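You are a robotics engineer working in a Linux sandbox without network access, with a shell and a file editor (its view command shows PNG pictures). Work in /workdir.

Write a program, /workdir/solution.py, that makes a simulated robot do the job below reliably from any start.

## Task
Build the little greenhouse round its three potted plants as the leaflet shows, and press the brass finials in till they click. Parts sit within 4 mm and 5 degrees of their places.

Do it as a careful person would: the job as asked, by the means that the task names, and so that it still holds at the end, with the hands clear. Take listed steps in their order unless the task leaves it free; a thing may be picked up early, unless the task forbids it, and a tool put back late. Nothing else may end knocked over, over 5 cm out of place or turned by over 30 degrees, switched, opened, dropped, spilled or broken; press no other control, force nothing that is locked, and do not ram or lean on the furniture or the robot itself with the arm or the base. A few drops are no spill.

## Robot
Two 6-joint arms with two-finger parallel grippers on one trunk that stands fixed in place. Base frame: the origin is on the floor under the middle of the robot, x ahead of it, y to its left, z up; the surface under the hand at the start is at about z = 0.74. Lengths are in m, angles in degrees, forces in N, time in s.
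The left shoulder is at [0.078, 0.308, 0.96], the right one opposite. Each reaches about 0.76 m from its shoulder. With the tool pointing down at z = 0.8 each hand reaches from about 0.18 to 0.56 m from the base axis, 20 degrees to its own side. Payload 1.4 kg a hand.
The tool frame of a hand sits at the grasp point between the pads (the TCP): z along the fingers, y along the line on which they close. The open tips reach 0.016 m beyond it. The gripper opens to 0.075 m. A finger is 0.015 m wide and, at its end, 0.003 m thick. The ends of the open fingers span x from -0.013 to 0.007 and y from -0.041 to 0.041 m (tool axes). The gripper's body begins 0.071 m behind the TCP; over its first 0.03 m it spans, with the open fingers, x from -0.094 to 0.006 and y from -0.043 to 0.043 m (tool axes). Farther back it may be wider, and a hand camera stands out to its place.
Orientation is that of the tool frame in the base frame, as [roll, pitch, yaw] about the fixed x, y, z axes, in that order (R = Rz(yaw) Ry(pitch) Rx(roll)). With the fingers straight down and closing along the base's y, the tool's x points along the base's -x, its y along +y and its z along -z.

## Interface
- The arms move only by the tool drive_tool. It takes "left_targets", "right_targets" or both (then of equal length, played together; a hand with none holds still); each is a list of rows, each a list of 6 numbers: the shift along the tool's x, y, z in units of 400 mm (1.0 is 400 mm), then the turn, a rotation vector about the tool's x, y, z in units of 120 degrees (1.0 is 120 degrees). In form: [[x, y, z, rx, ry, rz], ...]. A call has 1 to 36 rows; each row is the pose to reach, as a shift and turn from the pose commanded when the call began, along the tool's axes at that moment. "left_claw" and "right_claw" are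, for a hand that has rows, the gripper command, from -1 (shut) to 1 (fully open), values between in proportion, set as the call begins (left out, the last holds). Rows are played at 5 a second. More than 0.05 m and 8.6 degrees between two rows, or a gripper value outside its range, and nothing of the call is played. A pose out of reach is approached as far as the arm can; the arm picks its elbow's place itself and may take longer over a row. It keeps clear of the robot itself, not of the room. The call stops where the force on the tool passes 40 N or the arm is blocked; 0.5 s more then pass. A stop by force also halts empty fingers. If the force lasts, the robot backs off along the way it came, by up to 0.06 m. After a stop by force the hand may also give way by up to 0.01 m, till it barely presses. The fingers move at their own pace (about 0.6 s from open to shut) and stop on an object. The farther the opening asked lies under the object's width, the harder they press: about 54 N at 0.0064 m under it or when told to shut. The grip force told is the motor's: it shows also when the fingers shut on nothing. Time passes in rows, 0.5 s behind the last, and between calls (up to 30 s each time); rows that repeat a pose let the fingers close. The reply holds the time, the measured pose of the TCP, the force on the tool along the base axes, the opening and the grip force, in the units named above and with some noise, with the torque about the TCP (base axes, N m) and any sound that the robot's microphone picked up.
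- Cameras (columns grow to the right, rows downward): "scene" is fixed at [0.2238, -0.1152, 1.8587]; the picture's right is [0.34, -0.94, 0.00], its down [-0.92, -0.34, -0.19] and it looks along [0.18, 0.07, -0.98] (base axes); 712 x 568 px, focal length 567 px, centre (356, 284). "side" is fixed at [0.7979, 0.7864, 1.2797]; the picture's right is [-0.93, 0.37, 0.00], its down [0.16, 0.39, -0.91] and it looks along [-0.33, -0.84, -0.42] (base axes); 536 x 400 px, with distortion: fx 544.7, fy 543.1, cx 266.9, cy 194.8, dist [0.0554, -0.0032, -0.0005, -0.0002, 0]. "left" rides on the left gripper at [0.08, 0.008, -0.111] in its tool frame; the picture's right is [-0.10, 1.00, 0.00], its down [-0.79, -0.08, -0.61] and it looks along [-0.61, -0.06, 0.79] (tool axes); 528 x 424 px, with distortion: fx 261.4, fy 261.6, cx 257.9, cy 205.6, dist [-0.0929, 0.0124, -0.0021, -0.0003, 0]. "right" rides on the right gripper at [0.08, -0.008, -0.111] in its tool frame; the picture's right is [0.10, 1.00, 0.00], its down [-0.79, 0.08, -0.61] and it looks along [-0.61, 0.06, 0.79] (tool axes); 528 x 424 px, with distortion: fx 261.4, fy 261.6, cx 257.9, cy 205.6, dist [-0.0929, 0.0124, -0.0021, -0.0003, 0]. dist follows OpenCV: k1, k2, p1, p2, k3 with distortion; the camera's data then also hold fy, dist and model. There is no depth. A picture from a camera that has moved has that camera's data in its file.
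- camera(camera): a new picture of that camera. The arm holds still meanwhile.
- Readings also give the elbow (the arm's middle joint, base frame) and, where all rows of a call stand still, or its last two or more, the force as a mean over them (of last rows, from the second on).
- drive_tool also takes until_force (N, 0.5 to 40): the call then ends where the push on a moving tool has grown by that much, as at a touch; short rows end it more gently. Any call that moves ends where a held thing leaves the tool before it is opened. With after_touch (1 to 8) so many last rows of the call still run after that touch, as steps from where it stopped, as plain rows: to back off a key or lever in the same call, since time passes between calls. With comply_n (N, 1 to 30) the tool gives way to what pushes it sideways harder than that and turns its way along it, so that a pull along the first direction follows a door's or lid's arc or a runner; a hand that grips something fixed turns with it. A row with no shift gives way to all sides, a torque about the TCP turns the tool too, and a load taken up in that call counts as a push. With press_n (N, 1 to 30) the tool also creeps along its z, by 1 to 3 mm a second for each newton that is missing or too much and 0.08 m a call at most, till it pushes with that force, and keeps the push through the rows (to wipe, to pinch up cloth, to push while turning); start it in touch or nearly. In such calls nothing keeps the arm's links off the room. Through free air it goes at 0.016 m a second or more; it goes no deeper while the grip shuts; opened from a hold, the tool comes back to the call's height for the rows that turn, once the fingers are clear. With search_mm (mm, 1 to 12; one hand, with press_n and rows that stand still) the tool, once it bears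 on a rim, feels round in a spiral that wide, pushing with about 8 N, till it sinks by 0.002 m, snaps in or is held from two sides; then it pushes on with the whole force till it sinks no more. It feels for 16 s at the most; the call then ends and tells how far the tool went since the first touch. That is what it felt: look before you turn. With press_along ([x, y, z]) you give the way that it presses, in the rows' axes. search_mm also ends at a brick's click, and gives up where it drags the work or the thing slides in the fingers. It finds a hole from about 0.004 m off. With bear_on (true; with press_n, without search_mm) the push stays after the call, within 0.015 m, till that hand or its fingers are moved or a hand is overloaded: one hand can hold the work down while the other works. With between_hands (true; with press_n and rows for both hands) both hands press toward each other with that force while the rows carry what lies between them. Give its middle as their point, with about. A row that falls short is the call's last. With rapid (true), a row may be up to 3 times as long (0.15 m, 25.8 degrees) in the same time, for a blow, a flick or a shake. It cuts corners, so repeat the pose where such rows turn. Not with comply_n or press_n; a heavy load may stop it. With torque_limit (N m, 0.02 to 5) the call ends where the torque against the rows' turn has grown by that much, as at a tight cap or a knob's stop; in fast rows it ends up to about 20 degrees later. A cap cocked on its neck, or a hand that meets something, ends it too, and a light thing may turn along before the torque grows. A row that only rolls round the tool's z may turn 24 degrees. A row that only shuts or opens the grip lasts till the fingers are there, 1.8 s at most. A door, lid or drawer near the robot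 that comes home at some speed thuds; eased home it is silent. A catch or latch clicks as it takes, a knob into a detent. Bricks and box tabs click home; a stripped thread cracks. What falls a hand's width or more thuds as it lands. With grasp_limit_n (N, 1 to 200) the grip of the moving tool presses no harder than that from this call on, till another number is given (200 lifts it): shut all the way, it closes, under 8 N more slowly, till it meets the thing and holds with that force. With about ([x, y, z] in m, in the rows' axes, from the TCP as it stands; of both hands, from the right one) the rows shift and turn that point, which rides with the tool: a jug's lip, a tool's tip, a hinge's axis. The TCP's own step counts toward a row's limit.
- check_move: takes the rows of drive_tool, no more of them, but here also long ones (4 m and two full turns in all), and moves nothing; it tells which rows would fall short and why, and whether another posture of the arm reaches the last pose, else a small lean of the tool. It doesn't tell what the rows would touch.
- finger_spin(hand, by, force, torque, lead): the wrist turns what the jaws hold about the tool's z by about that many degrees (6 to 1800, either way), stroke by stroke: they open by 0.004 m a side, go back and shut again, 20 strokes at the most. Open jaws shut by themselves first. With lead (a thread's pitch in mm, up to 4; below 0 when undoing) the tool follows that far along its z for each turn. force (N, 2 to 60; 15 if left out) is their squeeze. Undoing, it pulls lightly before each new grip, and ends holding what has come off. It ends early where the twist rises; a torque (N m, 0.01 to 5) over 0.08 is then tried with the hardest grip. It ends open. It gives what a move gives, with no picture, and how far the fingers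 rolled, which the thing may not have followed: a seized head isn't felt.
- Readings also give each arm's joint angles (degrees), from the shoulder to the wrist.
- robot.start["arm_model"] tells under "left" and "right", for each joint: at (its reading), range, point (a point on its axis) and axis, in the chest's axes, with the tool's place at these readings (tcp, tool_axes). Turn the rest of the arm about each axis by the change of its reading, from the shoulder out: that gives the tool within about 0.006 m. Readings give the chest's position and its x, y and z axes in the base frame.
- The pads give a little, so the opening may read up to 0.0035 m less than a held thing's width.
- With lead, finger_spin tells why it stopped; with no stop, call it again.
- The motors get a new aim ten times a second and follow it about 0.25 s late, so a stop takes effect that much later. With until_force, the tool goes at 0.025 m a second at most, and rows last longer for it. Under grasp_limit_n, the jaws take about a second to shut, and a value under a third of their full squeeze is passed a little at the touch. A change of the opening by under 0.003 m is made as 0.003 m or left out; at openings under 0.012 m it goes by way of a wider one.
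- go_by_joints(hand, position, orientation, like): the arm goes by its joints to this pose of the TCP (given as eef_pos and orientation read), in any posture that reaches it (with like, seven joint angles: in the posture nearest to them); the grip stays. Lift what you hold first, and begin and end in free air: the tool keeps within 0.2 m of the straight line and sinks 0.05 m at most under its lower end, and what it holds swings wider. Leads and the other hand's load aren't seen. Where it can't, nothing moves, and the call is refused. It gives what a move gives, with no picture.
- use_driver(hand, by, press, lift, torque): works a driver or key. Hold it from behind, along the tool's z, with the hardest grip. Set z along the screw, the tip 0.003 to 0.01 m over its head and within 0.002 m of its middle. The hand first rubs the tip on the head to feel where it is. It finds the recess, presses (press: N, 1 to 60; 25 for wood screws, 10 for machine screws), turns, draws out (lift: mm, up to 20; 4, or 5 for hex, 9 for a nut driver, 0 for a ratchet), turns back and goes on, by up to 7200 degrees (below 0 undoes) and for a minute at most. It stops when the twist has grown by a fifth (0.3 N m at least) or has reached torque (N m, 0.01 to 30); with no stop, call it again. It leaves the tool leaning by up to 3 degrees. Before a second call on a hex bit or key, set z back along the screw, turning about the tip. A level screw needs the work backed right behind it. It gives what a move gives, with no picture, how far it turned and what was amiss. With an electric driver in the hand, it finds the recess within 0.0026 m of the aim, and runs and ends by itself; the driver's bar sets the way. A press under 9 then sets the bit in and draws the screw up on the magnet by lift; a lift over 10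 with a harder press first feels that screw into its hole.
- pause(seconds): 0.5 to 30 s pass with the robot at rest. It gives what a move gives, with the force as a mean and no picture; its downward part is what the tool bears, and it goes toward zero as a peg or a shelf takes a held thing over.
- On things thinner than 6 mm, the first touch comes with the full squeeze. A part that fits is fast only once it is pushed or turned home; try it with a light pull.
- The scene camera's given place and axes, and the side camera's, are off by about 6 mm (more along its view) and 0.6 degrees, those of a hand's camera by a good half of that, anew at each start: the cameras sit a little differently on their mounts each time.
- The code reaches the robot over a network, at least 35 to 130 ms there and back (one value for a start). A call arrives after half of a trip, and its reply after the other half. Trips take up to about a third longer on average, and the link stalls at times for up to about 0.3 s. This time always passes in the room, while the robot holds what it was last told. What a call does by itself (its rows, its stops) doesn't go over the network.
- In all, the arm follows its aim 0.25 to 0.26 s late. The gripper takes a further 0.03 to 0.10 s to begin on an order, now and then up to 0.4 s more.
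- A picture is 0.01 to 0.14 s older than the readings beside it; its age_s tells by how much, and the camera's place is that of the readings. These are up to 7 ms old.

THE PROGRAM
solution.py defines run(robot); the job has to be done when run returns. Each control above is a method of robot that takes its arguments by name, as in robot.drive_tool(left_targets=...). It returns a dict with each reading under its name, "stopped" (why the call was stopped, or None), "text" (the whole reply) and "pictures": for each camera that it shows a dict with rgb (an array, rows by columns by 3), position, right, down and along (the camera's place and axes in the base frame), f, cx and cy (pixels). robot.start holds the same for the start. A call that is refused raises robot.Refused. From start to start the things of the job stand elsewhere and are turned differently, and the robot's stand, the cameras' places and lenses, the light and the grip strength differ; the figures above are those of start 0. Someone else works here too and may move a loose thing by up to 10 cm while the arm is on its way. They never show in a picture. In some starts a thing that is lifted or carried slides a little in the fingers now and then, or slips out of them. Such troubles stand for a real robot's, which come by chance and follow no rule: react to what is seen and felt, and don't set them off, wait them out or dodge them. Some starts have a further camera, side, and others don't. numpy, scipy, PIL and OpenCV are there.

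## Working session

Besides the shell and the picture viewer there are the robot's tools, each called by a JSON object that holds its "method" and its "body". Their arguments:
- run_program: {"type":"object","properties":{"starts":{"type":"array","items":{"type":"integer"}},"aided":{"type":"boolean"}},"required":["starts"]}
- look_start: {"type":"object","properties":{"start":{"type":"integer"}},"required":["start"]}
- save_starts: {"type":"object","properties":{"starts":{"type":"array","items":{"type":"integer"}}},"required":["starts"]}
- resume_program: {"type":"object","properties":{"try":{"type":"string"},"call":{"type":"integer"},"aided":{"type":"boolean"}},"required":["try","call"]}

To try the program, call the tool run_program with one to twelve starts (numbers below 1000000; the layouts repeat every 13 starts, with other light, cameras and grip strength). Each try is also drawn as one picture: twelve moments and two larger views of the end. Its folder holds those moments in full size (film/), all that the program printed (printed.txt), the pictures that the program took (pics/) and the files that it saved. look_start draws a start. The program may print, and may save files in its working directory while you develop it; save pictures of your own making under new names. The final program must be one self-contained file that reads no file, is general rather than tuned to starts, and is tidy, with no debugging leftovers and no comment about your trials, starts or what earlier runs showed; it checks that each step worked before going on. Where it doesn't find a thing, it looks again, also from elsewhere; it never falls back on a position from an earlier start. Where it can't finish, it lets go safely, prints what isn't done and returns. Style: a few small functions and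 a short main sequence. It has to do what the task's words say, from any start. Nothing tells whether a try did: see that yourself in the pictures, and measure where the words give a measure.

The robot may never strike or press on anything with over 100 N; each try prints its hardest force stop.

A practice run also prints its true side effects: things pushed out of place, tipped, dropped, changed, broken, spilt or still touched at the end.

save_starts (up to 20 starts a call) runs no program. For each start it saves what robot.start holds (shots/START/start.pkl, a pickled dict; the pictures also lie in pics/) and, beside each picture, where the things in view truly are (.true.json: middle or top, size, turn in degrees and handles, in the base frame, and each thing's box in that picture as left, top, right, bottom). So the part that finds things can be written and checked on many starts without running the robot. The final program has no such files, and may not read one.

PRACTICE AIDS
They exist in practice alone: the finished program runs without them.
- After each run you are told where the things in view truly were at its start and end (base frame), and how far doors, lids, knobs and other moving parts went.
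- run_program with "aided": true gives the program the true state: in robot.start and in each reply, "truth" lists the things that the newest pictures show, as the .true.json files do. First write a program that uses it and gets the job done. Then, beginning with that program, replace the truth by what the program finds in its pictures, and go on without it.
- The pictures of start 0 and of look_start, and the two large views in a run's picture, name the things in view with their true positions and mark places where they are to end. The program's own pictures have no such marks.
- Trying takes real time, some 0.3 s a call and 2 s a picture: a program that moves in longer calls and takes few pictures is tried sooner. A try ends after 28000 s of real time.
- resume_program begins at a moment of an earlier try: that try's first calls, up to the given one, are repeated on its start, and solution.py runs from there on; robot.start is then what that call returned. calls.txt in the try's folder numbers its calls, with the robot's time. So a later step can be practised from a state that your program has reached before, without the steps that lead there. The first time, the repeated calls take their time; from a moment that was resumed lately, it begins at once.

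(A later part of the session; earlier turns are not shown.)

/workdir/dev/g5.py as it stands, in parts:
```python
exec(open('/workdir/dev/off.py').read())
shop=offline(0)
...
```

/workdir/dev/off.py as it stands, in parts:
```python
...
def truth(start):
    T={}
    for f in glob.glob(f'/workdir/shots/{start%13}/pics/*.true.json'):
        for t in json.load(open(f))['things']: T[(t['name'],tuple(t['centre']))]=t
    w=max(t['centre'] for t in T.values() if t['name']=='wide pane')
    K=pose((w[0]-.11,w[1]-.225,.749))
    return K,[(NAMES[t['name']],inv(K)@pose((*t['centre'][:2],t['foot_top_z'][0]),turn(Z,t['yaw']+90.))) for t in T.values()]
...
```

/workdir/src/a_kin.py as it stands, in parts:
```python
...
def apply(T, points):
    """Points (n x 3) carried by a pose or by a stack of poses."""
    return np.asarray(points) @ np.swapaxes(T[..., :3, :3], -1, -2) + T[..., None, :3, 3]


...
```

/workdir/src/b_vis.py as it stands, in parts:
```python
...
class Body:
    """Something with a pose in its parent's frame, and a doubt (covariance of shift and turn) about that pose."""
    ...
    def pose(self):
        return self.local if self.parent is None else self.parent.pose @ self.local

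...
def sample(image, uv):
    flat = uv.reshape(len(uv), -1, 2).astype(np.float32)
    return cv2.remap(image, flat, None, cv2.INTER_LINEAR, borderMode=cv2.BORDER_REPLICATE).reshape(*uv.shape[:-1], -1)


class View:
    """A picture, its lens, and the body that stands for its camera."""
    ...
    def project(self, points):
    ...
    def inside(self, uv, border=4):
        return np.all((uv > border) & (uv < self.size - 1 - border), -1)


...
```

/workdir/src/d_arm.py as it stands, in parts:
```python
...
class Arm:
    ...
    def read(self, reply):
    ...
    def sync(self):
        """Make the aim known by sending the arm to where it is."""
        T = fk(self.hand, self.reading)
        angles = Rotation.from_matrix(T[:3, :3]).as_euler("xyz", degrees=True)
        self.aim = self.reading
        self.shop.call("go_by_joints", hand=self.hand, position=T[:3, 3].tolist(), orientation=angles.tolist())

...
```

{"method": "run_program", "body": {"starts": [0,1,2,3,4,5,6,7,8,9,10,11]}}

```text
start 0: the program ran to its end; ended at 13 s after 13 calls; force stops 0; side effects: none; picture: runs/009_start0/film.png
truly, at the start (base frame, m): small aloe pot middle [0.428, -0.05, 0.778], turned -70.0 degrees; small moss pot middle [0.546, 0.198, 0.778], turned 32.0 degrees; small houseleek pot middle [0.428, -0.193, 0.778], turned -149.0 degrees; corner post middle [0.66, 0.25, 0.816], turned -90.0 degrees; corner post middle [0.6, 0.25, 0.816], turned -90.0 degrees; corner post middle [0.54, 0.25, 0.816], turned -90.0 degrees; corner post middle [0.48, 0.25, 0.816], turned -90.0 degrees; wide pane middle [0.67, 0.11, 0.798], turned -90.0 degrees; narrow pane middle [0.566, 0.11, 0.798], turned -90.0 degrees; wide pane middle [0.618, 0.11, 0.798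], turned -90.0 degrees; narrow pane middle [0.514, 0.11, 0.798], turned -90.0 degrees; eaves frame middle [0.625, -0.37, 0.755], turned -90.0 degrees; ridge bar middle [0.447, -0.475, 0.758], turned 0.0 degrees; gable middle [0.455, 0.11, 0.776], turned -90.0 degrees; roof pane middle [0.495, -0.34, 0.758], turned -90.0 degrees; gable middle [0.395, 0.11, 0.776], turned -90.0 degrees
truly, at the end (base frame, m): small aloe pot middle [0.428, -0.05, 0.778], turned -70.0 degrees; small moss pot middle [0.546, 0.198, 0.778], turned 32.0 degrees; small houseleek pot middle [0.428, -0.193, 0.778], turned -149.0 degrees; corner post middle [0.66, 0.25, 0.816], turned -90.0 degrees; corner post middle [0.6, 0.25, 0.816], turned -90.0 degrees; corner post middle [0.54, 0.25, 0.816], turned -90.0 degrees; corner post middle [0.48, 0.25, 0.816], turned -90.0 degrees; wide pane middle [0.67, 0.11, 0.798], turned -90.0 degrees; narrow pane middle [0.566, 0.11, 0.798], turned -90.0 degrees; wide pane middle [0.618, 0.11, 0.798], turned -90.0 degrees; narrow pane middle [0.514, 0.11, 0.798], turned -90.0 degrees; eaves frame middle [0.625, -0.37, 0.755], turned -90.0 degrees; ridge bar middle [0.447, -0.475, 0.758], turned 0.0 degrees; gable middle [0.455, 0.11, 0.776], turned -90.0 degrees; roof pane middle [0.495, -0.34, 0.758], turned -90.0 degrees; gable middle [0.395, 0.11, 0.776], turned -90.0 degrees
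[ 5.486e+01  5.000e-02 -5.050e+00  7.526e+01 -6.000e-02  4.400e-01] [ 0.64 -1.45 -1.05  0.74 -0.69 -1.14] [0.23183833 0.54444903 1.06404631]
[-5.476e+01 -4.000e-02 -4.570e+00  7.493e+01 -2.600e-01  1.400e-01] [-0.74 -1.36 -1.53  1.07 -0.49 -0.84] [ 0.23185081 -0.54433538  1.06243764]

start 1: the program ran to its end; ended at 13 s after 13 calls; force stops 0; side effects: none; picture: runs/009_start1/film.png
truly, at the start (base frame, m): small aloe pot middle [0.343, -0.107, 0.778], turned -30.0 degrees; small moss pot middle [0.261, 0.081, 0.778], turned -154.0 degrees; small houseleek pot middle [0.302, -0.008, 0.778], turned 85.0 degrees; corner post middle [0.56, 0.35, 0.816], turned -90.0 degrees; corner post middle [0.5, 0.35, 0.816], turned -90.0 degrees; corner post middle [0.44, 0.35, 0.816], turned -90.0 degrees; corner post middle [0.38, 0.35, 0.816], turned -90.0 degrees; wide pane middle [0.57, 0.21, 0.798], turned -90.0 degrees; narrow pane middle [0.466, 0.21, 0.798], turned -90.0 degrees; wide pane middle [0.518, 0.21, 0.798], turned -90.0 degrees; narrow pane middle [0.414, 0.21, 0.798], turned -90.0 degrees; eaves frame middle [0.525, -0.27, 0.755], turned -90.0 degrees; ridge bar middle [0.347, -0.375, 0.758], turned 0.0 degrees; gable middle [0.355, 0.21, 0.776], turned -90.0 degrees; roof pane middle [0.395, -0.24, 0.758], turned -90.0 degrees; gable middle [0.295, 0.21, 0.776], turned -90.0 degrees
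truly, at the end (base frame, m): small aloe pot middle [0.343, -0.107, 0.778], turned -30.0 degrees; small moss pot middle [0.261, 0.081, 0.778], turned -154.0 degrees; small houseleek pot middle [0.302, -0.008, 0.778], turned 85.0 degrees; corner post middle [0.56, 0.35, 0.816], turned -90.0 degrees; corner post middle [0.5, 0.35, 0.816], turned -90.0 degrees; corner post middle [0.44, 0.35, 0.816], turned -90.0 degrees; corner post middle [0.38, 0.35, 0.816], turned -90.0 degrees; wide pane middle [0.57, 0.21, 0.798], turned -90.0 degrees; narrow pane middle [0.466, 0.21, 0.798], turned -90.0 degrees; wide pane middle [0.518, 0.21, 0.798], turned -90.0 degrees; narrow pane middle [0.414, 0.21, 0.798], turned -90.0 degrees; eaves frame middle [0.525, -0.27, 0.755], turned -90.0 degrees; ridge bar middle [0.347, -0.375, 0.758], turned 0.0 degrees; gable middle [0.355, 0.21, 0.776], turned -90.0 degrees; roof pane middle [0.395, -0.24, 0.758], turned -90.0 degrees; gable middle [0.295, 0.21, 0.776], turned -90.0 degrees
[54.87 -0.14 -4.65 75.05  0.24  0.34] [ 0.63 -1.26 -1.45  0.95 -0.99 -1.04] [0.23083321 0.54444121 1.06324788]
[-5.506e+01 -4.000e-02 -4.680e+00  7.483e+01 -2.600e-01  1.400e-01] [-0.44 -1.36 -1.42  1.17 -0.49 -0.84] [ 0.2309358  -0.54585494  1.06303351]

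start 2: the program ran to its end; ended at 13 s after 13 calls; force stops 0; side effects: none; picture: runs/009_start2/film.png
truly, at the start (base frame, m): small aloe pot middle [0.392, -0.155, 0.778], turned -53.0 degrees; small moss pot middle [0.378, -0.072, 0.778], turned 31.0 degrees; small houseleek pot middle [0.297, -0.145, 0.778], turned -144.0 degrees; corner post middle [0.61, 0.25, 0.816], turned -90.0 degrees; corner post middle [0.55, 0.25, 0.816], turned -90.0 degrees; corner post middle [0.49, 0.25, 0.816], turned -90.0 degrees; corner post middle [0.43, 0.25, 0.816], turned -90.0 degrees; wide pane middle [0.62, 0.11, 0.798], turned -90.0 degrees; narrow pane middle [0.516, 0.11, 0.798], turned -90.0 degrees; wide pane middle [0.568, 0.11, 0.798], turned -90.0 degrees; narrow pane middle [0.464, 0.11, 0.798], turned -90.0 degrees; eaves frame middle [0.651, -0.421, 0.755], turned -10.0 degrees; ridge bar middle [0.276, -0.294, 0.749], turned 96.0 degrees; gable middle [0.405, 0.11, 0.776], turned -90.0 degrees; roof pane middle [0.492, -0.321, 0.758], turned 81.0 degrees; gable middle [0.345, 0.11, 0.776], turned -90.0 degrees
truly, at the end (base frame, m): small aloe pot middle [0.392, -0.155, 0.778], turned -53.0 degrees; small moss pot middle [0.378, -0.072, 0.778], turned 31.0 degrees; small houseleek pot middle [0.297, -0.145, 0.778], turned -144.0 degrees; corner post middle [0.61, 0.25, 0.816], turned -90.0 degrees; corner post middle [0.55, 0.25, 0.816], turned -90.0 degrees; corner post middle [0.49, 0.25, 0.816], turned -90.0 degrees; corner post middle [0.43, 0.25, 0.816], turned -90.0 degrees; wide pane middle [0.62, 0.11, 0.798], turned -90.0 degrees; narrow pane middle [0.516, 0.11, 0.798], turned -90.0 degrees; wide pane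 middle [0.568, 0.11, 0.798], turned -90.0 degrees; narrow pane middle [0.464, 0.11, 0.798], turned -90.0 degrees; eaves frame middle [0.651, -0.421, 0.755], turned -10.0 degrees; ridge bar middle [0.276, -0.294, 0.749], turned 96.0 degrees; gable middle [0.405, 0.11, 0.776], turned -90.0 degrees; roof pane middle [0.492, -0.321, 0.758], turned 81.0 degrees; gable middle [0.345, 0.11, 0.776], turned -90.0 degrees
[55.22  0.35 -5.64 75.47  0.16  0.44] [ 0.28 -1.75 -0.46  0.53 -0.91 -1.14] [0.23055586 0.54693289 1.0653634 ]
[-55.24  -0.59  -4.66  75.17  -1.36  -0.17] [-0.26 -0.81 -1.44 -1.17  0.61 -0.53] [ 0.22595415 -0.54626849  1.06542597]

start 3: the program ran to its end; ended at 14 s after 13 calls; force stops 0; side effects: none; picture: runs/009_start3/film.png
truly, at the start (base frame, m): small aloe pot middle [0.325, -0.042, 0.769], turned 122.0 degrees; small moss pot middle [0.35, 0.262, 0.778], turned -89.0 degrees; small houseleek pot middle [0.405, -0.034, 0.778], turned 113.0 degrees; corner post middle [0.66, 0.4, 0.816], turned -90.0 degrees; corner post middle [0.6, 0.4, 0.816], turned -90.0 degrees; corner post middle [0.54, 0.4, 0.816], turned -90.0 degrees; corner post middle [0.48, 0.4, 0.816], turned -90.0 degrees; wide pane middle [0.67, 0.26, 0.798], turned -90.0 degrees; narrow pane middle [0.566, 0.26, 0.798], turned -90.0 degrees; wide pane middle [0.618, 0.26, 0.798], turned -90.0 degrees; narrow pane middle [0.514, 0.26, 0.798], turned -90.0 degrees; eaves frame middle [0.637, -0.274, 0.755], turned 3.0 degrees; ridge bar middle [0.42, -0.321, 0.758], turned -3.0 degrees; gable middle [0.455, 0.26, 0.776], turned -90.0 degrees; roof pane middle [0.495, -0.19, 0.758], turned -90.0 degrees; gable middle [0.395, 0.26, 0.776], turned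 -90.0 degrees
truly, at the end (base frame, m): small aloe pot middle [0.325, -0.042, 0.769], turned 122.0 degrees; small moss pot middle [0.35, 0.262, 0.778], turned -89.0 degrees; small houseleek pot middle [0.405, -0.034, 0.778], turned 113.0 degrees; corner post middle [0.66, 0.4, 0.816], turned -90.0 degrees; corner post middle [0.6, 0.4, 0.816], turned -90.0 degrees; corner post middle [0.54, 0.4, 0.816], turned -90.0 degrees; corner post middle [0.48, 0.4, 0.816], turned -90.0 degrees; wide pane middle [0.67, 0.26, 0.798], turned -90.0 degrees; narrow pane middle [0.566, 0.26, 0.798], turned -90.0 degrees; wide pane middle [0.618, 0.26, 0.798], turned -90.0 degrees; narrow pane middle [0.514, 0.26, 0.798], turned -90.0 degrees; eaves frame middle [0.637, -0.274, 0.755], turned 3.0 degrees; ridge bar middle [0.42, -0.321, 0.758], turned -3.0 degrees; gable middle [0.455, 0.26, 0.776], turned -90.0 degrees; roof pane middle [0.495, -0.19, 0.758], turned -90.0 degrees; gable middle [0.395, 0.26, 0.776], turned -90.0 degrees
[54.74 -0.27 -4.86 74.95  0.13  0.24] [ 0.76 -1.13 -1.24 -0.95 -0.88 -0.94] [0.2321583  0.54450139 1.06492489]
[-54.63  -0.4   -6.11  74.87  -0.82   0.44] [-0.87 -1.    0.01 -0.87  0.07 -1.14] [ 0.23344549 -0.54785769  1.07179697]

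start 4: the program ran to its end; ended at 14 s after 13 calls; force stops 0; side effects: none; picture: runs/009_start4/film.png
truly, at the start (base frame, m): small aloe pot middle [0.358, -0.1, 0.778], turned -91.0 degrees; small moss pot middle [0.226, -0.097, 0.769], turned -84.0 degrees; small houseleek pot middle [0.248, 0.111, 0.778], turned 76.0 degrees; corner post middle [0.56, 0.3, 0.816], turned -90.0 degrees; corner post middle [0.5, 0.3, 0.816], turned -90.0 degrees; corner post middle [0.44, 0.3, 0.816], turned -90.0 degrees; corner post middle [0.38, 0.3, 0.816], turned -90.0 degrees; wide pane middle [0.57, 0.16, 0.798], turned -90.0 degrees; narrow pane middle [0.466, 0.16, 0.798], turned -90.0 degrees; wide pane middle [0.518, 0.16, 0.798], turned -90.0 degrees; narrow pane middle [0.414, 0.16, 0.798], turned -90.0 degrees; eaves frame middle [0.525, -0.32, 0.755], turned -90.0 degrees; ridge bar middle [0.347, -0.425, 0.758], turned 0.0 degrees; gable middle [0.355, 0.16, 0.776], turned -90.0 degrees; roof pane middle [0.42, -0.281, 0.758], turned 86.0 degrees; gable middle [0.295, 0.16, 0.776], turned -90.0 degrees
truly, at the end (base frame, m): small aloe pot middle [0.358, -0.1, 0.778], turned -91.0 degrees; small moss pot middle [0.226, -0.097, 0.769], turned -84.0 degrees; small houseleek pot middle [0.248, 0.111, 0.778], turned 76.0 degrees; corner post middle [0.56, 0.3, 0.816], turned -90.0 degrees; corner post middle [0.5, 0.3, 0.816], turned -90.0 degrees; corner post middle [0.44, 0.3, 0.816], turned -90.0 degrees; corner post middle [0.38, 0.3, 0.816], turned -90.0 degrees; wide pane middle [0.57, 0.16, 0.798], turned -90.0 degrees; narrow pane middle [0.466, 0.16, 0.798], turned -90.0 degrees; wide pane middle [0.518, 0.16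, 0.798], turned -90.0 degrees; narrow pane middle [0.414, 0.16, 0.798], turned -90.0 degrees; eaves frame middle [0.525, -0.32, 0.755], turned -90.0 degrees; ridge bar middle [0.347, -0.425, 0.758], turned 0.0 degrees; gable middle [0.355, 0.16, 0.776], turned -90.0 degrees; roof pane middle [0.42, -0.281, 0.758], turned 86.0 degrees; gable middle [0.295, 0.16, 0.776], turned -90.0 degrees
[ 5.481e+01 -1.500e-01 -4.570e+00  7.492e+01  1.000e-02  1.300e-01] [ 0.69 -1.25 -1.53 -0.92 -0.76 -0.83] [0.23192066 0.54408418 1.06293784]
[-54.89  -0.18  -5.28  75.13  -0.39   0.24] [-0.61 -1.22 -0.82 -1.13 -0.36 -0.94] [ 0.23150217 -0.54561438  1.06640731]

start 5: the program ran to its end; ended at 14 s after 13 calls; force stops 0; side effects: none; picture: runs/009_start5/film.png
truly, at the start (base frame, m): small aloe pot middle [0.368, -0.23, 0.778], turned -20.0 degrees; small moss pot middle [0.277, 0.371, 0.769], turned 80.0 degrees; small houseleek pot middle [0.539, -0.196, 0.778], turned -105.0 degrees; corner post middle [0.61, 0.35, 0.816], turned -90.0 degrees; corner post middle [0.55, 0.35, 0.816], turned -90.0 degrees; corner post middle [0.49, 0.35, 0.816], turned -90.0 degrees; corner post middle [0.43, 0.35, 0.816], turned -90.0 degrees; wide pane middle [0.62, 0.21, 0.798], turned -90.0 degrees; narrow pane middle [0.516, 0.21, 0.798], turned -90.0 degrees; wide pane middle [0.568, 0.21, 0.798], turned -90.0 degrees; narrow pane middle [0.464, 0.21, 0.798], turned -90.0 degrees; eaves frame middle [0.583, -0.306, 0.755], turned 179.0 degrees; ridge bar middle [0.473, -0.403, 0.758], turned -3.0 degrees; gable middle [0.405, 0.21, 0.776], turned -90.0 degrees; roof pane middle [0.445, -0.24, 0.758], turned -90.0 degrees; gable middle [0.345, 0.21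, 0.776], turned -90.0 degrees
truly, at the end (base frame, m): small aloe pot middle [0.368, -0.23, 0.778], turned -20.0 degrees; small moss pot middle [0.277, 0.371, 0.769], turned 80.0 degrees; small houseleek pot middle [0.539, -0.196, 0.778], turned -105.0 degrees; corner post middle [0.61, 0.35, 0.816], turned -90.0 degrees; corner post middle [0.55, 0.35, 0.816], turned -90.0 degrees; corner post middle [0.49, 0.35, 0.816], turned -90.0 degrees; corner post middle [0.43, 0.35, 0.816], turned -90.0 degrees; wide pane middle [0.62, 0.21, 0.798], turned -90.0 degrees; narrow pane middle [0.516, 0.21, 0.798], turned -90.0 degrees; wide pane middle [0.568, 0.21, 0.798], turned -90.0 degrees; narrow pane middle [0.464, 0.21, 0.798], turned -90.0 degrees; eaves frame middle [0.583, -0.306, 0.755], turned 179.0 degrees; ridge bar middle [0.473, -0.403, 0.758], turned -3.0 degrees; gable middle [0.405, 0.21, 0.776], turned -90.0 degrees; roof pane middle [0.445, -0.24, 0.758], turned -90.0 degrees; gable middle [0.345, 0.21, 0.776], turned -90.0 degrees
[ 5.484e+01  4.000e-02 -5.030e+00  7.528e+01  1.300e-01  2.400e-01] [ 0.66 -1.44 -1.07  0.72 -0.88 -0.94] [0.23153597 0.54447504 1.06404488]
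[-5.508e+01 -4.100e-01 -4.600e+00  7.518e+01 -8.600e-01  4.000e-02] [-0.42 -0.99 -1.5   0.82  0.11 -0.74] [ 0.2280087  -0.54500692  1.06418362]

start 6: the program ran to its end; ended at 14 s after 13 calls; force stops 0; side effects: none; picture: runs/009_start6/film.png
truly, at the start (base frame, m): small aloe pot middle [0.4, -0.362, 0.778], turned 67.0 degrees; small moss pot middle [0.421, 0.039, 0.778], turned -159.0 degrees; small houseleek pot middle [0.328, -0.014, 0.769], turned -11.0 degrees; corner post middle [0.66, 0.35, 0.816], turned -90.0 degrees; corner post middle [0.6, 0.35, 0.816], turned -90.0 degrees; corner post middle [0.54, 0.35, 0.816], turned -90.0 degrees; corner post middle [0.48, 0.35, 0.816], turned -90.0 degrees; wide pane middle [0.67, 0.21, 0.798], turned -90.0 degrees; narrow pane middle [0.566, 0.21, 0.798], turned -90.0 degrees; wide pane middle [0.618, 0.21, 0.798], turned -90.0 degrees; narrow pane middle [0.514, 0.21, 0.798], turned -90.0 degrees; eaves frame middle [0.625, -0.27, 0.755], turned -90.0 degrees; ridge bar middle [0.472, -0.414, 0.758], turned -2.0 degrees; gable middle [0.455, 0.21, 0.776], turned -90.0 degrees; roof pane middle [0.495, -0.24, 0.758], turned -90.0 degrees; gable middle [0.395, 0.21, 0.776], turned -90.0 degrees
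truly, at the end (base frame, m): small aloe pot middle [0.4, -0.362, 0.778], turned 67.0 degrees; small moss pot middle [0.421, 0.039, 0.778], turned -159.0 degrees; small houseleek pot middle [0.328, -0.014, 0.769], turned -11.0 degrees; corner post middle [0.66, 0.35, 0.816], turned -90.0 degrees; corner post middle [0.6, 0.35, 0.816], turned -90.0 degrees; corner post middle [0.54, 0.35, 0.816], turned -90.0 degrees; corner post middle [0.48, 0.35, 0.816], turned -90.0 degrees; wide pane middle [0.67, 0.21, 0.798], turned -90.0 degrees; narrow pane middle [0.566, 0.21, 0.798], turned -90.0 degrees; wide pane middle [0.618, 0.21, 0.798], turned -90.0 degrees; narrow pane middle [0.514, 0.21, 0.798], turned -90.0 degrees; eaves frame middle [0.625, -0.27, 0.755], turned -90.0 degrees; ridge bar middle [0.472, -0.414, 0.758], turned -2.0 degrees; gable middle [0.455, 0.21, 0.776], turned -90.0 degrees; roof pane middle [0.495, -0.24, 0.758], turned -90.0 degrees; gable middle [0.395, 0.21, 0.776], turned -90.0 degrees
[ 5.531e+01 -3.500e-01 -5.030e+00  7.509e+01 -6.000e-02  2.400e-01] [ 0.19 -1.05 -1.07  0.91 -0.69 -0.94] [0.23001122 0.54564402 1.06605078]
[-55.17   0.42  -5.47  75.58  -0.16  -0.16] [-0.33 -1.82 -0.63  0.42 -0.59 -0.54] [ 0.23050017 -0.54601049  1.06411738]

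start 7: the program ran to its end; ended at 13 s after 13 calls; force stops 0; side effects: none; picture: runs/009_start7/film.png
truly, at the start (base frame, m): small aloe pot middle [0.346, -0.104, 0.778], turned 27.0 degrees; small moss pot middle [0.37, 0.023, 0.778], turned -115.0 degrees; small houseleek pot middle [0.452, -0.066, 0.778], turned 154.0 degrees; corner post middle [0.66, 0.3, 0.816], turned -90.0 degrees; corner post middle [0.6, 0.3, 0.816], turned -90.0 degrees; corner post middle [0.54, 0.3, 0.816], turned -90.0 degrees; corner post middle [0.48, 0.3, 0.816], turned -90.0 degrees; wide pane middle [0.67, 0.16, 0.798], turned -90.0 degrees; narrow pane middle [0.566, 0.16, 0.798], turned -90.0 degrees; wide pane middle [0.618, 0.16, 0.798], turned -90.0 degrees; narrow pane middle [0.514, 0.16, 0.798], turned -90.0 degrees; eaves frame middle [0.652, -0.376, 0.755], turned 93.0 degrees; ridge bar middle [0.447, -0.425, 0.758], turned 0.0 degrees; gable middle [0.455, 0.16, 0.776], turned -90.0 degrees; roof pane middle [0.526, -0.219, 0.758], turned 173.0 degrees; gable middle [0.395, 0.16, 0.776], turned -90.0 degrees
truly, at the end (base frame, m): small aloe pot middle [0.346, -0.104, 0.778], turned 27.0 degrees; small moss pot middle [0.37, 0.023, 0.778], turned -115.0 degrees; small houseleek pot middle [0.452, -0.066, 0.778], turned 154.0 degrees; corner post middle [0.66, 0.3, 0.816], turned -90.0 degrees; corner post middle [0.6, 0.3, 0.816], turned -90.0 degrees; corner post middle [0.54, 0.3, 0.816], turned -90.0 degrees; corner post middle [0.48, 0.3, 0.816], turned -90.0 degrees; wide pane middle [0.67, 0.16, 0.798], turned -90.0 degrees; narrow pane middle [0.566, 0.16, 0.798], turned -90.0 degrees; wide pane middle [0.618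, 0.16, 0.798], turned -90.0 degrees; narrow pane middle [0.514, 0.16, 0.798], turned -90.0 degrees; eaves frame middle [0.652, -0.376, 0.755], turned 93.0 degrees; ridge bar middle [0.447, -0.425, 0.758], turned 0.0 degrees; gable middle [0.455, 0.16, 0.776], turned -90.0 degrees; roof pane middle [0.526, -0.219, 0.758], turned 173.0 degrees; gable middle [0.395, 0.16, 0.776], turned -90.0 degrees
[54.83  0.08 -5.02 75.17  0.33  0.34] [ 0.67 -1.48 -1.08  0.83 -1.08 -1.04] [0.231324   0.54526097 1.06386742]
[-5.490e+01 -2.600e-01 -4.950e+00  7.485e+01 -1.460e+00  3.000e-02] [-0.6  -1.14 -1.15 -0.85  0.71 -0.73] [ 0.22887447 -0.54756863  1.06543315]

start 8: the program ran to its end; ended at 13 s after 13 calls; force stops 0; side effects: none; picture: runs/009_start8/film.png
truly, at the start (base frame, m): small aloe pot middle [0.275, -0.035, 0.769], turned -112.0 degrees; small moss pot middle [0.366, 0.05, 0.778], turned -149.0 degrees; small houseleek pot middle [0.554, -0.215, 0.778], turned -91.0 degrees; corner post middle [0.61, 0.3, 0.816], turned -90.0 degrees; corner post middle [0.55, 0.3, 0.816], turned -90.0 degrees; corner post middle [0.49, 0.3, 0.816], turned -90.0 degrees; corner post middle [0.43, 0.3, 0.816], turned -90.0 degrees; wide pane middle [0.62, 0.16, 0.798], turned -90.0 degrees; narrow pane middle [0.516, 0.16, 0.798], turned -90.0 degrees; wide pane middle [0.568, 0.16, 0.798], turned -90.0 degrees; narrow pane middle [0.464, 0.16, 0.798], turned -90.0 degrees; eaves frame middle [0.57, -0.371, 0.755], turned -96.0 degrees; ridge bar middle [0.397, -0.425, 0.758], turned 0.0 degrees; gable middle [0.405, 0.16, 0.776], turned -90.0 degrees; roof pane middle [0.445, -0.29, 0.758], turned -90.0 degrees; gable middle [0.345, 0.16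, 0.776], turned -90.0 degrees
truly, at the end (base frame, m): small aloe pot middle [0.275, -0.035, 0.769], turned -112.0 degrees; small moss pot middle [0.366, 0.05, 0.778], turned -149.0 degrees; small houseleek pot middle [0.554, -0.215, 0.778], turned -91.0 degrees; corner post middle [0.61, 0.3, 0.816], turned -90.0 degrees; corner post middle [0.55, 0.3, 0.816], turned -90.0 degrees; corner post middle [0.49, 0.3, 0.816], turned -90.0 degrees; corner post middle [0.43, 0.3, 0.816], turned -90.0 degrees; wide pane middle [0.62, 0.16, 0.798], turned -90.0 degrees; narrow pane middle [0.516, 0.16, 0.798], turned -90.0 degrees; wide pane middle [0.568, 0.16, 0.798], turned -90.0 degrees; narrow pane middle [0.464, 0.16, 0.798], turned -90.0 degrees; eaves frame middle [0.57, -0.371, 0.755], turned -96.0 degrees; ridge bar middle [0.397, -0.425, 0.758], turned 0.0 degrees; gable middle [0.405, 0.16, 0.776], turned -90.0 degrees; roof pane middle [0.445, -0.29, 0.758], turned -90.0 degrees; gable middle [0.345, 0.16, 0.776], turned -90.0 degrees
[ 5.498e+01 -3.400e-01 -4.630e+00  7.508e+01 -5.000e-02  1.400e-01] [ 0.52 -1.06 -1.47  0.92 -0.7  -0.84] [0.23084742 0.54375999 1.06405588]
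[-5.509e+01 -1.200e-01 -4.770e+00  7.482e+01 -1.550e+00  4.000e-02] [-0.41 -1.28 -1.33  1.18  0.8  -0.74] [ 0.22778066 -0.54821084  1.06395335]

start 9: the program ran to its end; ended at 14 s after 13 calls; force stops 0; side effects: none; picture: runs/009_start9/film.png
truly, at the start (base frame, m): small aloe pot middle [0.271, 0.096, 0.778], turned -54.0 degrees; small moss pot middle [0.247, -0.067, 0.778], turned -82.0 degrees; small houseleek pot middle [0.443, 0.176, 0.778], turned -101.0 degrees; corner post middle [0.56, 0.4, 0.816], turned -90.0 degrees; corner post middle [0.5, 0.4, 0.816], turned -90.0 degrees; corner post middle [0.44, 0.4, 0.816], turned -90.0 degrees; corner post middle [0.38, 0.4, 0.816], turned -90.0 degrees; wide pane middle [0.57, 0.26, 0.798], turned -90.0 degrees; narrow pane middle [0.466, 0.26, 0.798], turned -90.0 degrees; wide pane middle [0.518, 0.26, 0.798], turned -90.0 degrees; narrow pane middle [0.414, 0.26, 0.798], turned -90.0 degrees; eaves frame middle [0.525, -0.22, 0.755], turned -90.0 degrees; ridge bar middle [0.347, -0.325, 0.758], turned 0.0 degrees; gable middle [0.355, 0.26, 0.776], turned -90.0 degrees; roof pane middle [0.395, -0.19, 0.758], turned -90.0 degrees; gable middle [0.295, 0.26, 0.776], turned -90.0 degrees
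truly, at the end (base frame, m): small aloe pot middle [0.271, 0.096, 0.778], turned -54.0 degrees; small moss pot middle [0.247, -0.067, 0.778], turned -82.0 degrees; small houseleek pot middle [0.443, 0.176, 0.778], turned -101.0 degrees; corner post middle [0.56, 0.4, 0.816], turned -90.0 degrees; corner post middle [0.5, 0.4, 0.816], turned -90.0 degrees; corner post middle [0.44, 0.4, 0.816], turned -90.0 degrees; corner post middle [0.38, 0.4, 0.816], turned -90.0 degrees; wide pane middle [0.57, 0.26, 0.798], turned -90.0 degrees; narrow pane middle [0.466, 0.26, 0.798], turned -90.0 degrees; wide pane middle [0.518, 0.26, 0.798], turned -90.0 degrees; narrow pane middle [0.414, 0.26, 0.798], turned -90.0 degrees; eaves frame middle [0.525, -0.22, 0.755], turned -90.0 degrees; ridge bar middle [0.347, -0.325, 0.758], turned 0.0 degrees; gable middle [0.355, 0.26, 0.776], turned -90.0 degrees; roof pane middle [0.395, -0.19, 0.758], turned -90.0 degrees; gable middle [0.295, 0.26, 0.776], turned -90.0 degrees
[54.98 -0.37 -4.96 74.95  0.15  0.14] [ 0.52 -1.03 -1.14 -0.95 -0.9  -0.84] [0.23118051 0.54529431 1.0659197 ]
[-5.512e+01  3.800e-01 -6.750e+00  7.510e+01  1.000e-02 -7.000e-02] [-0.38 -1.78  0.65 -1.1  -0.76 -0.63] [ 0.23423149 -0.55000988  1.0708954 ]

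start 10: the program ran to its end; ended at 14 s after 13 calls; force stops 0; side effects: none; picture: runs/009_start10/film.png
truly, at the start (base frame, m): small aloe pot middle [0.432, 0.134, 0.778], turned -94.0 degrees; small moss pot middle [0.349, 0.222, 0.778], turned -120.0 degrees; small houseleek pot middle [0.44, 0.0, 0.778], turned -56.0 degrees; corner post middle [0.66, 0.4, 0.816], turned -90.0 degrees; corner post middle [0.6, 0.4, 0.816], turned -90.0 degrees; corner post middle [0.54, 0.4, 0.816], turned -90.0 degrees; corner post middle [0.48, 0.4, 0.816], turned -90.0 degrees; wide pane middle [0.67, 0.26, 0.798], turned -90.0 degrees; narrow pane middle [0.566, 0.26, 0.798], turned -90.0 degrees; wide pane middle [0.618, 0.26, 0.798], turned -90.0 degrees; narrow pane middle [0.514, 0.26, 0.798], turned -90.0 degrees; eaves frame middle [0.625, -0.22, 0.755], turned -90.0 degrees; ridge bar middle [0.477, -0.345, 0.758], turned 6.0 degrees; gable middle [0.455, 0.26, 0.776], turned -90.0 degrees; roof pane middle [0.522, -0.224, 0.758], turned 89.0 degrees; gable middle [0.395, 0.26, 0.776], turned -90.0 degrees
truly, at the end (base frame, m): small aloe pot middle [0.432, 0.134, 0.778], turned -94.0 degrees; small moss pot middle [0.349, 0.222, 0.778], turned -120.0 degrees; small houseleek pot middle [0.44, 0.0, 0.778], turned -56.0 degrees; corner post middle [0.66, 0.4, 0.816], turned -90.0 degrees; corner post middle [0.6, 0.4, 0.816], turned -90.0 degrees; corner post middle [0.54, 0.4, 0.816], turned -90.0 degrees; corner post middle [0.48, 0.4, 0.816], turned -90.0 degrees; wide pane middle [0.67, 0.26, 0.798], turned -90.0 degrees; narrow pane middle [0.566, 0.26, 0.798], turned -90.0 degrees; wide pane middle [0.618, 0.26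, 0.798], turned -90.0 degrees; narrow pane middle [0.514, 0.26, 0.798], turned -90.0 degrees; eaves frame middle [0.625, -0.22, 0.755], turned -90.0 degrees; ridge bar middle [0.477, -0.345, 0.758], turned 6.0 degrees; gable middle [0.455, 0.26, 0.776], turned -90.0 degrees; roof pane middle [0.522, -0.224, 0.758], turned 89.0 degrees; gable middle [0.395, 0.26, 0.776], turned -90.0 degrees
[54.96 -0.1  -4.77 75.1  -0.37  0.14] [ 0.54 -1.3  -1.33  0.9  -0.38 -0.84] [0.23212032 0.54378941 1.06355788]
[-54.78  -0.23  -4.64  75.03  -1.02   0.34] [-0.72 -1.17 -1.46 -1.03  0.27 -1.04] [ 0.2297145  -0.54510169  1.06365601]

start 11: the program ran to its end; ended at 14 s after 13 calls; force stops 0; side effects: none; picture: runs/009_start11/film.png
truly, at the start (base frame, m): small aloe pot middle [0.305, -0.068, 0.778], turned 89.0 degrees; small moss pot middle [0.297, 0.225, 0.778], turned -99.0 degrees; small houseleek pot middle [0.389, -0.007, 0.778], turned 7.0 degrees; corner post middle [0.61, 0.4, 0.816], turned -90.0 degrees; corner post middle [0.55, 0.4, 0.816], turned -90.0 degrees; corner post middle [0.49, 0.4, 0.816], turned -90.0 degrees; corner post middle [0.43, 0.4, 0.816], turned -90.0 degrees; wide pane middle [0.62, 0.26, 0.798], turned -90.0 degrees; narrow pane middle [0.516, 0.26, 0.798], turned -90.0 degrees; wide pane middle [0.568, 0.26, 0.798], turned -90.0 degrees; narrow pane middle [0.464, 0.26, 0.798], turned -90.0 degrees; eaves frame middle [0.575, -0.22, 0.755], turned -90.0 degrees; ridge bar middle [0.336, -0.314, 0.758], turned -5.0 degrees; gable middle [0.405, 0.26, 0.776], turned -90.0 degrees; roof pane middle [0.445, -0.19, 0.758], turned -90.0 degrees; gable middle [0.345, 0.26, 0.776], turned -90.0 degrees
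truly, at the end (base frame, m): small aloe pot middle [0.305, -0.068, 0.778], turned 89.0 degrees; small moss pot middle [0.297, 0.225, 0.778], turned -99.0 degrees; small houseleek pot middle [0.389, -0.007, 0.778], turned 7.0 degrees; corner post middle [0.61, 0.4, 0.816], turned -90.0 degrees; corner post middle [0.55, 0.4, 0.816], turned -90.0 degrees; corner post middle [0.49, 0.4, 0.816], turned -90.0 degrees; corner post middle [0.43, 0.4, 0.816], turned -90.0 degrees; wide pane middle [0.62, 0.26, 0.798], turned -90.0 degrees; narrow pane middle [0.516, 0.26, 0.798], turned -90.0 degrees; wide pane middle [0.568, 0.26, 0.798], turned -90.0 degrees; narrow pane middle [0.464, 0.26, 0.798], turned -90.0 degrees; eaves frame middle [0.575, -0.22, 0.755], turned -90.0 degrees; ridge bar middle [0.336, -0.314, 0.758], turned -5.0 degrees; gable middle [0.405, 0.26, 0.776], turned -90.0 degrees; roof pane middle [0.445, -0.19, 0.758], turned -90.0 degrees; gable middle [0.345, 0.26, 0.776], turned -90.0 degrees
[54.65 -0.4  -4.63 74.94  0.34  0.14] [ 0.85 -1.   -1.47  1.06 -1.09 -0.84] [0.23162121 0.54383361 1.06447465]
[-54.87   0.14  -4.84  74.64  -1.24   0.34] [-0.63 -1.54  0.94 -0.64  0.49 -1.04] [ 0.23050028 -0.54809433  1.06310312]
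```

```bash
cd /workdir && cat > dev/d1.py <<'EOF'
exec(open('/workdir/dev/off.py').read())
def camera_of(p): return pose(p['position'],np.array([p['right'],p['down'],p['along']]).T)
ims=[]
for s in range(12):
    L=pickle.load(open(f'runs/009_start{s}/log.pkl','rb'));K,_=truth(s)
    v=View(L['scene'],Body('eye',None,None,camera_of(L['scene'])))
    x,y=np.meshgrid(np.arange(.2,-.32,-.0015),np.arange(.48,-.52,-.0015),indexing='ij')
    uv=v.project(apply(K,np.stack([x,y,0*x+.005],-1).reshape(-1,3))).reshape(*x.shape,2)
    im=sample(L['scene']['rgb'],uv)*v.inside(uv,0)[...,None];im=np.ascontiguousarray(im[...,::-1]);cv2.putText(im,str(s),(5,20),0,.7,(0,255,255),2);ims.append(im)
for k in (0,1): cv2.imwrite(f'v/{"ab"[k]}.png',np.vstack([np.hstack(ims[6*k+i:6*k+i+2]) for i in (0,2,4)]))
EOF
python dev/d1.py
```

```text
(no output)
```

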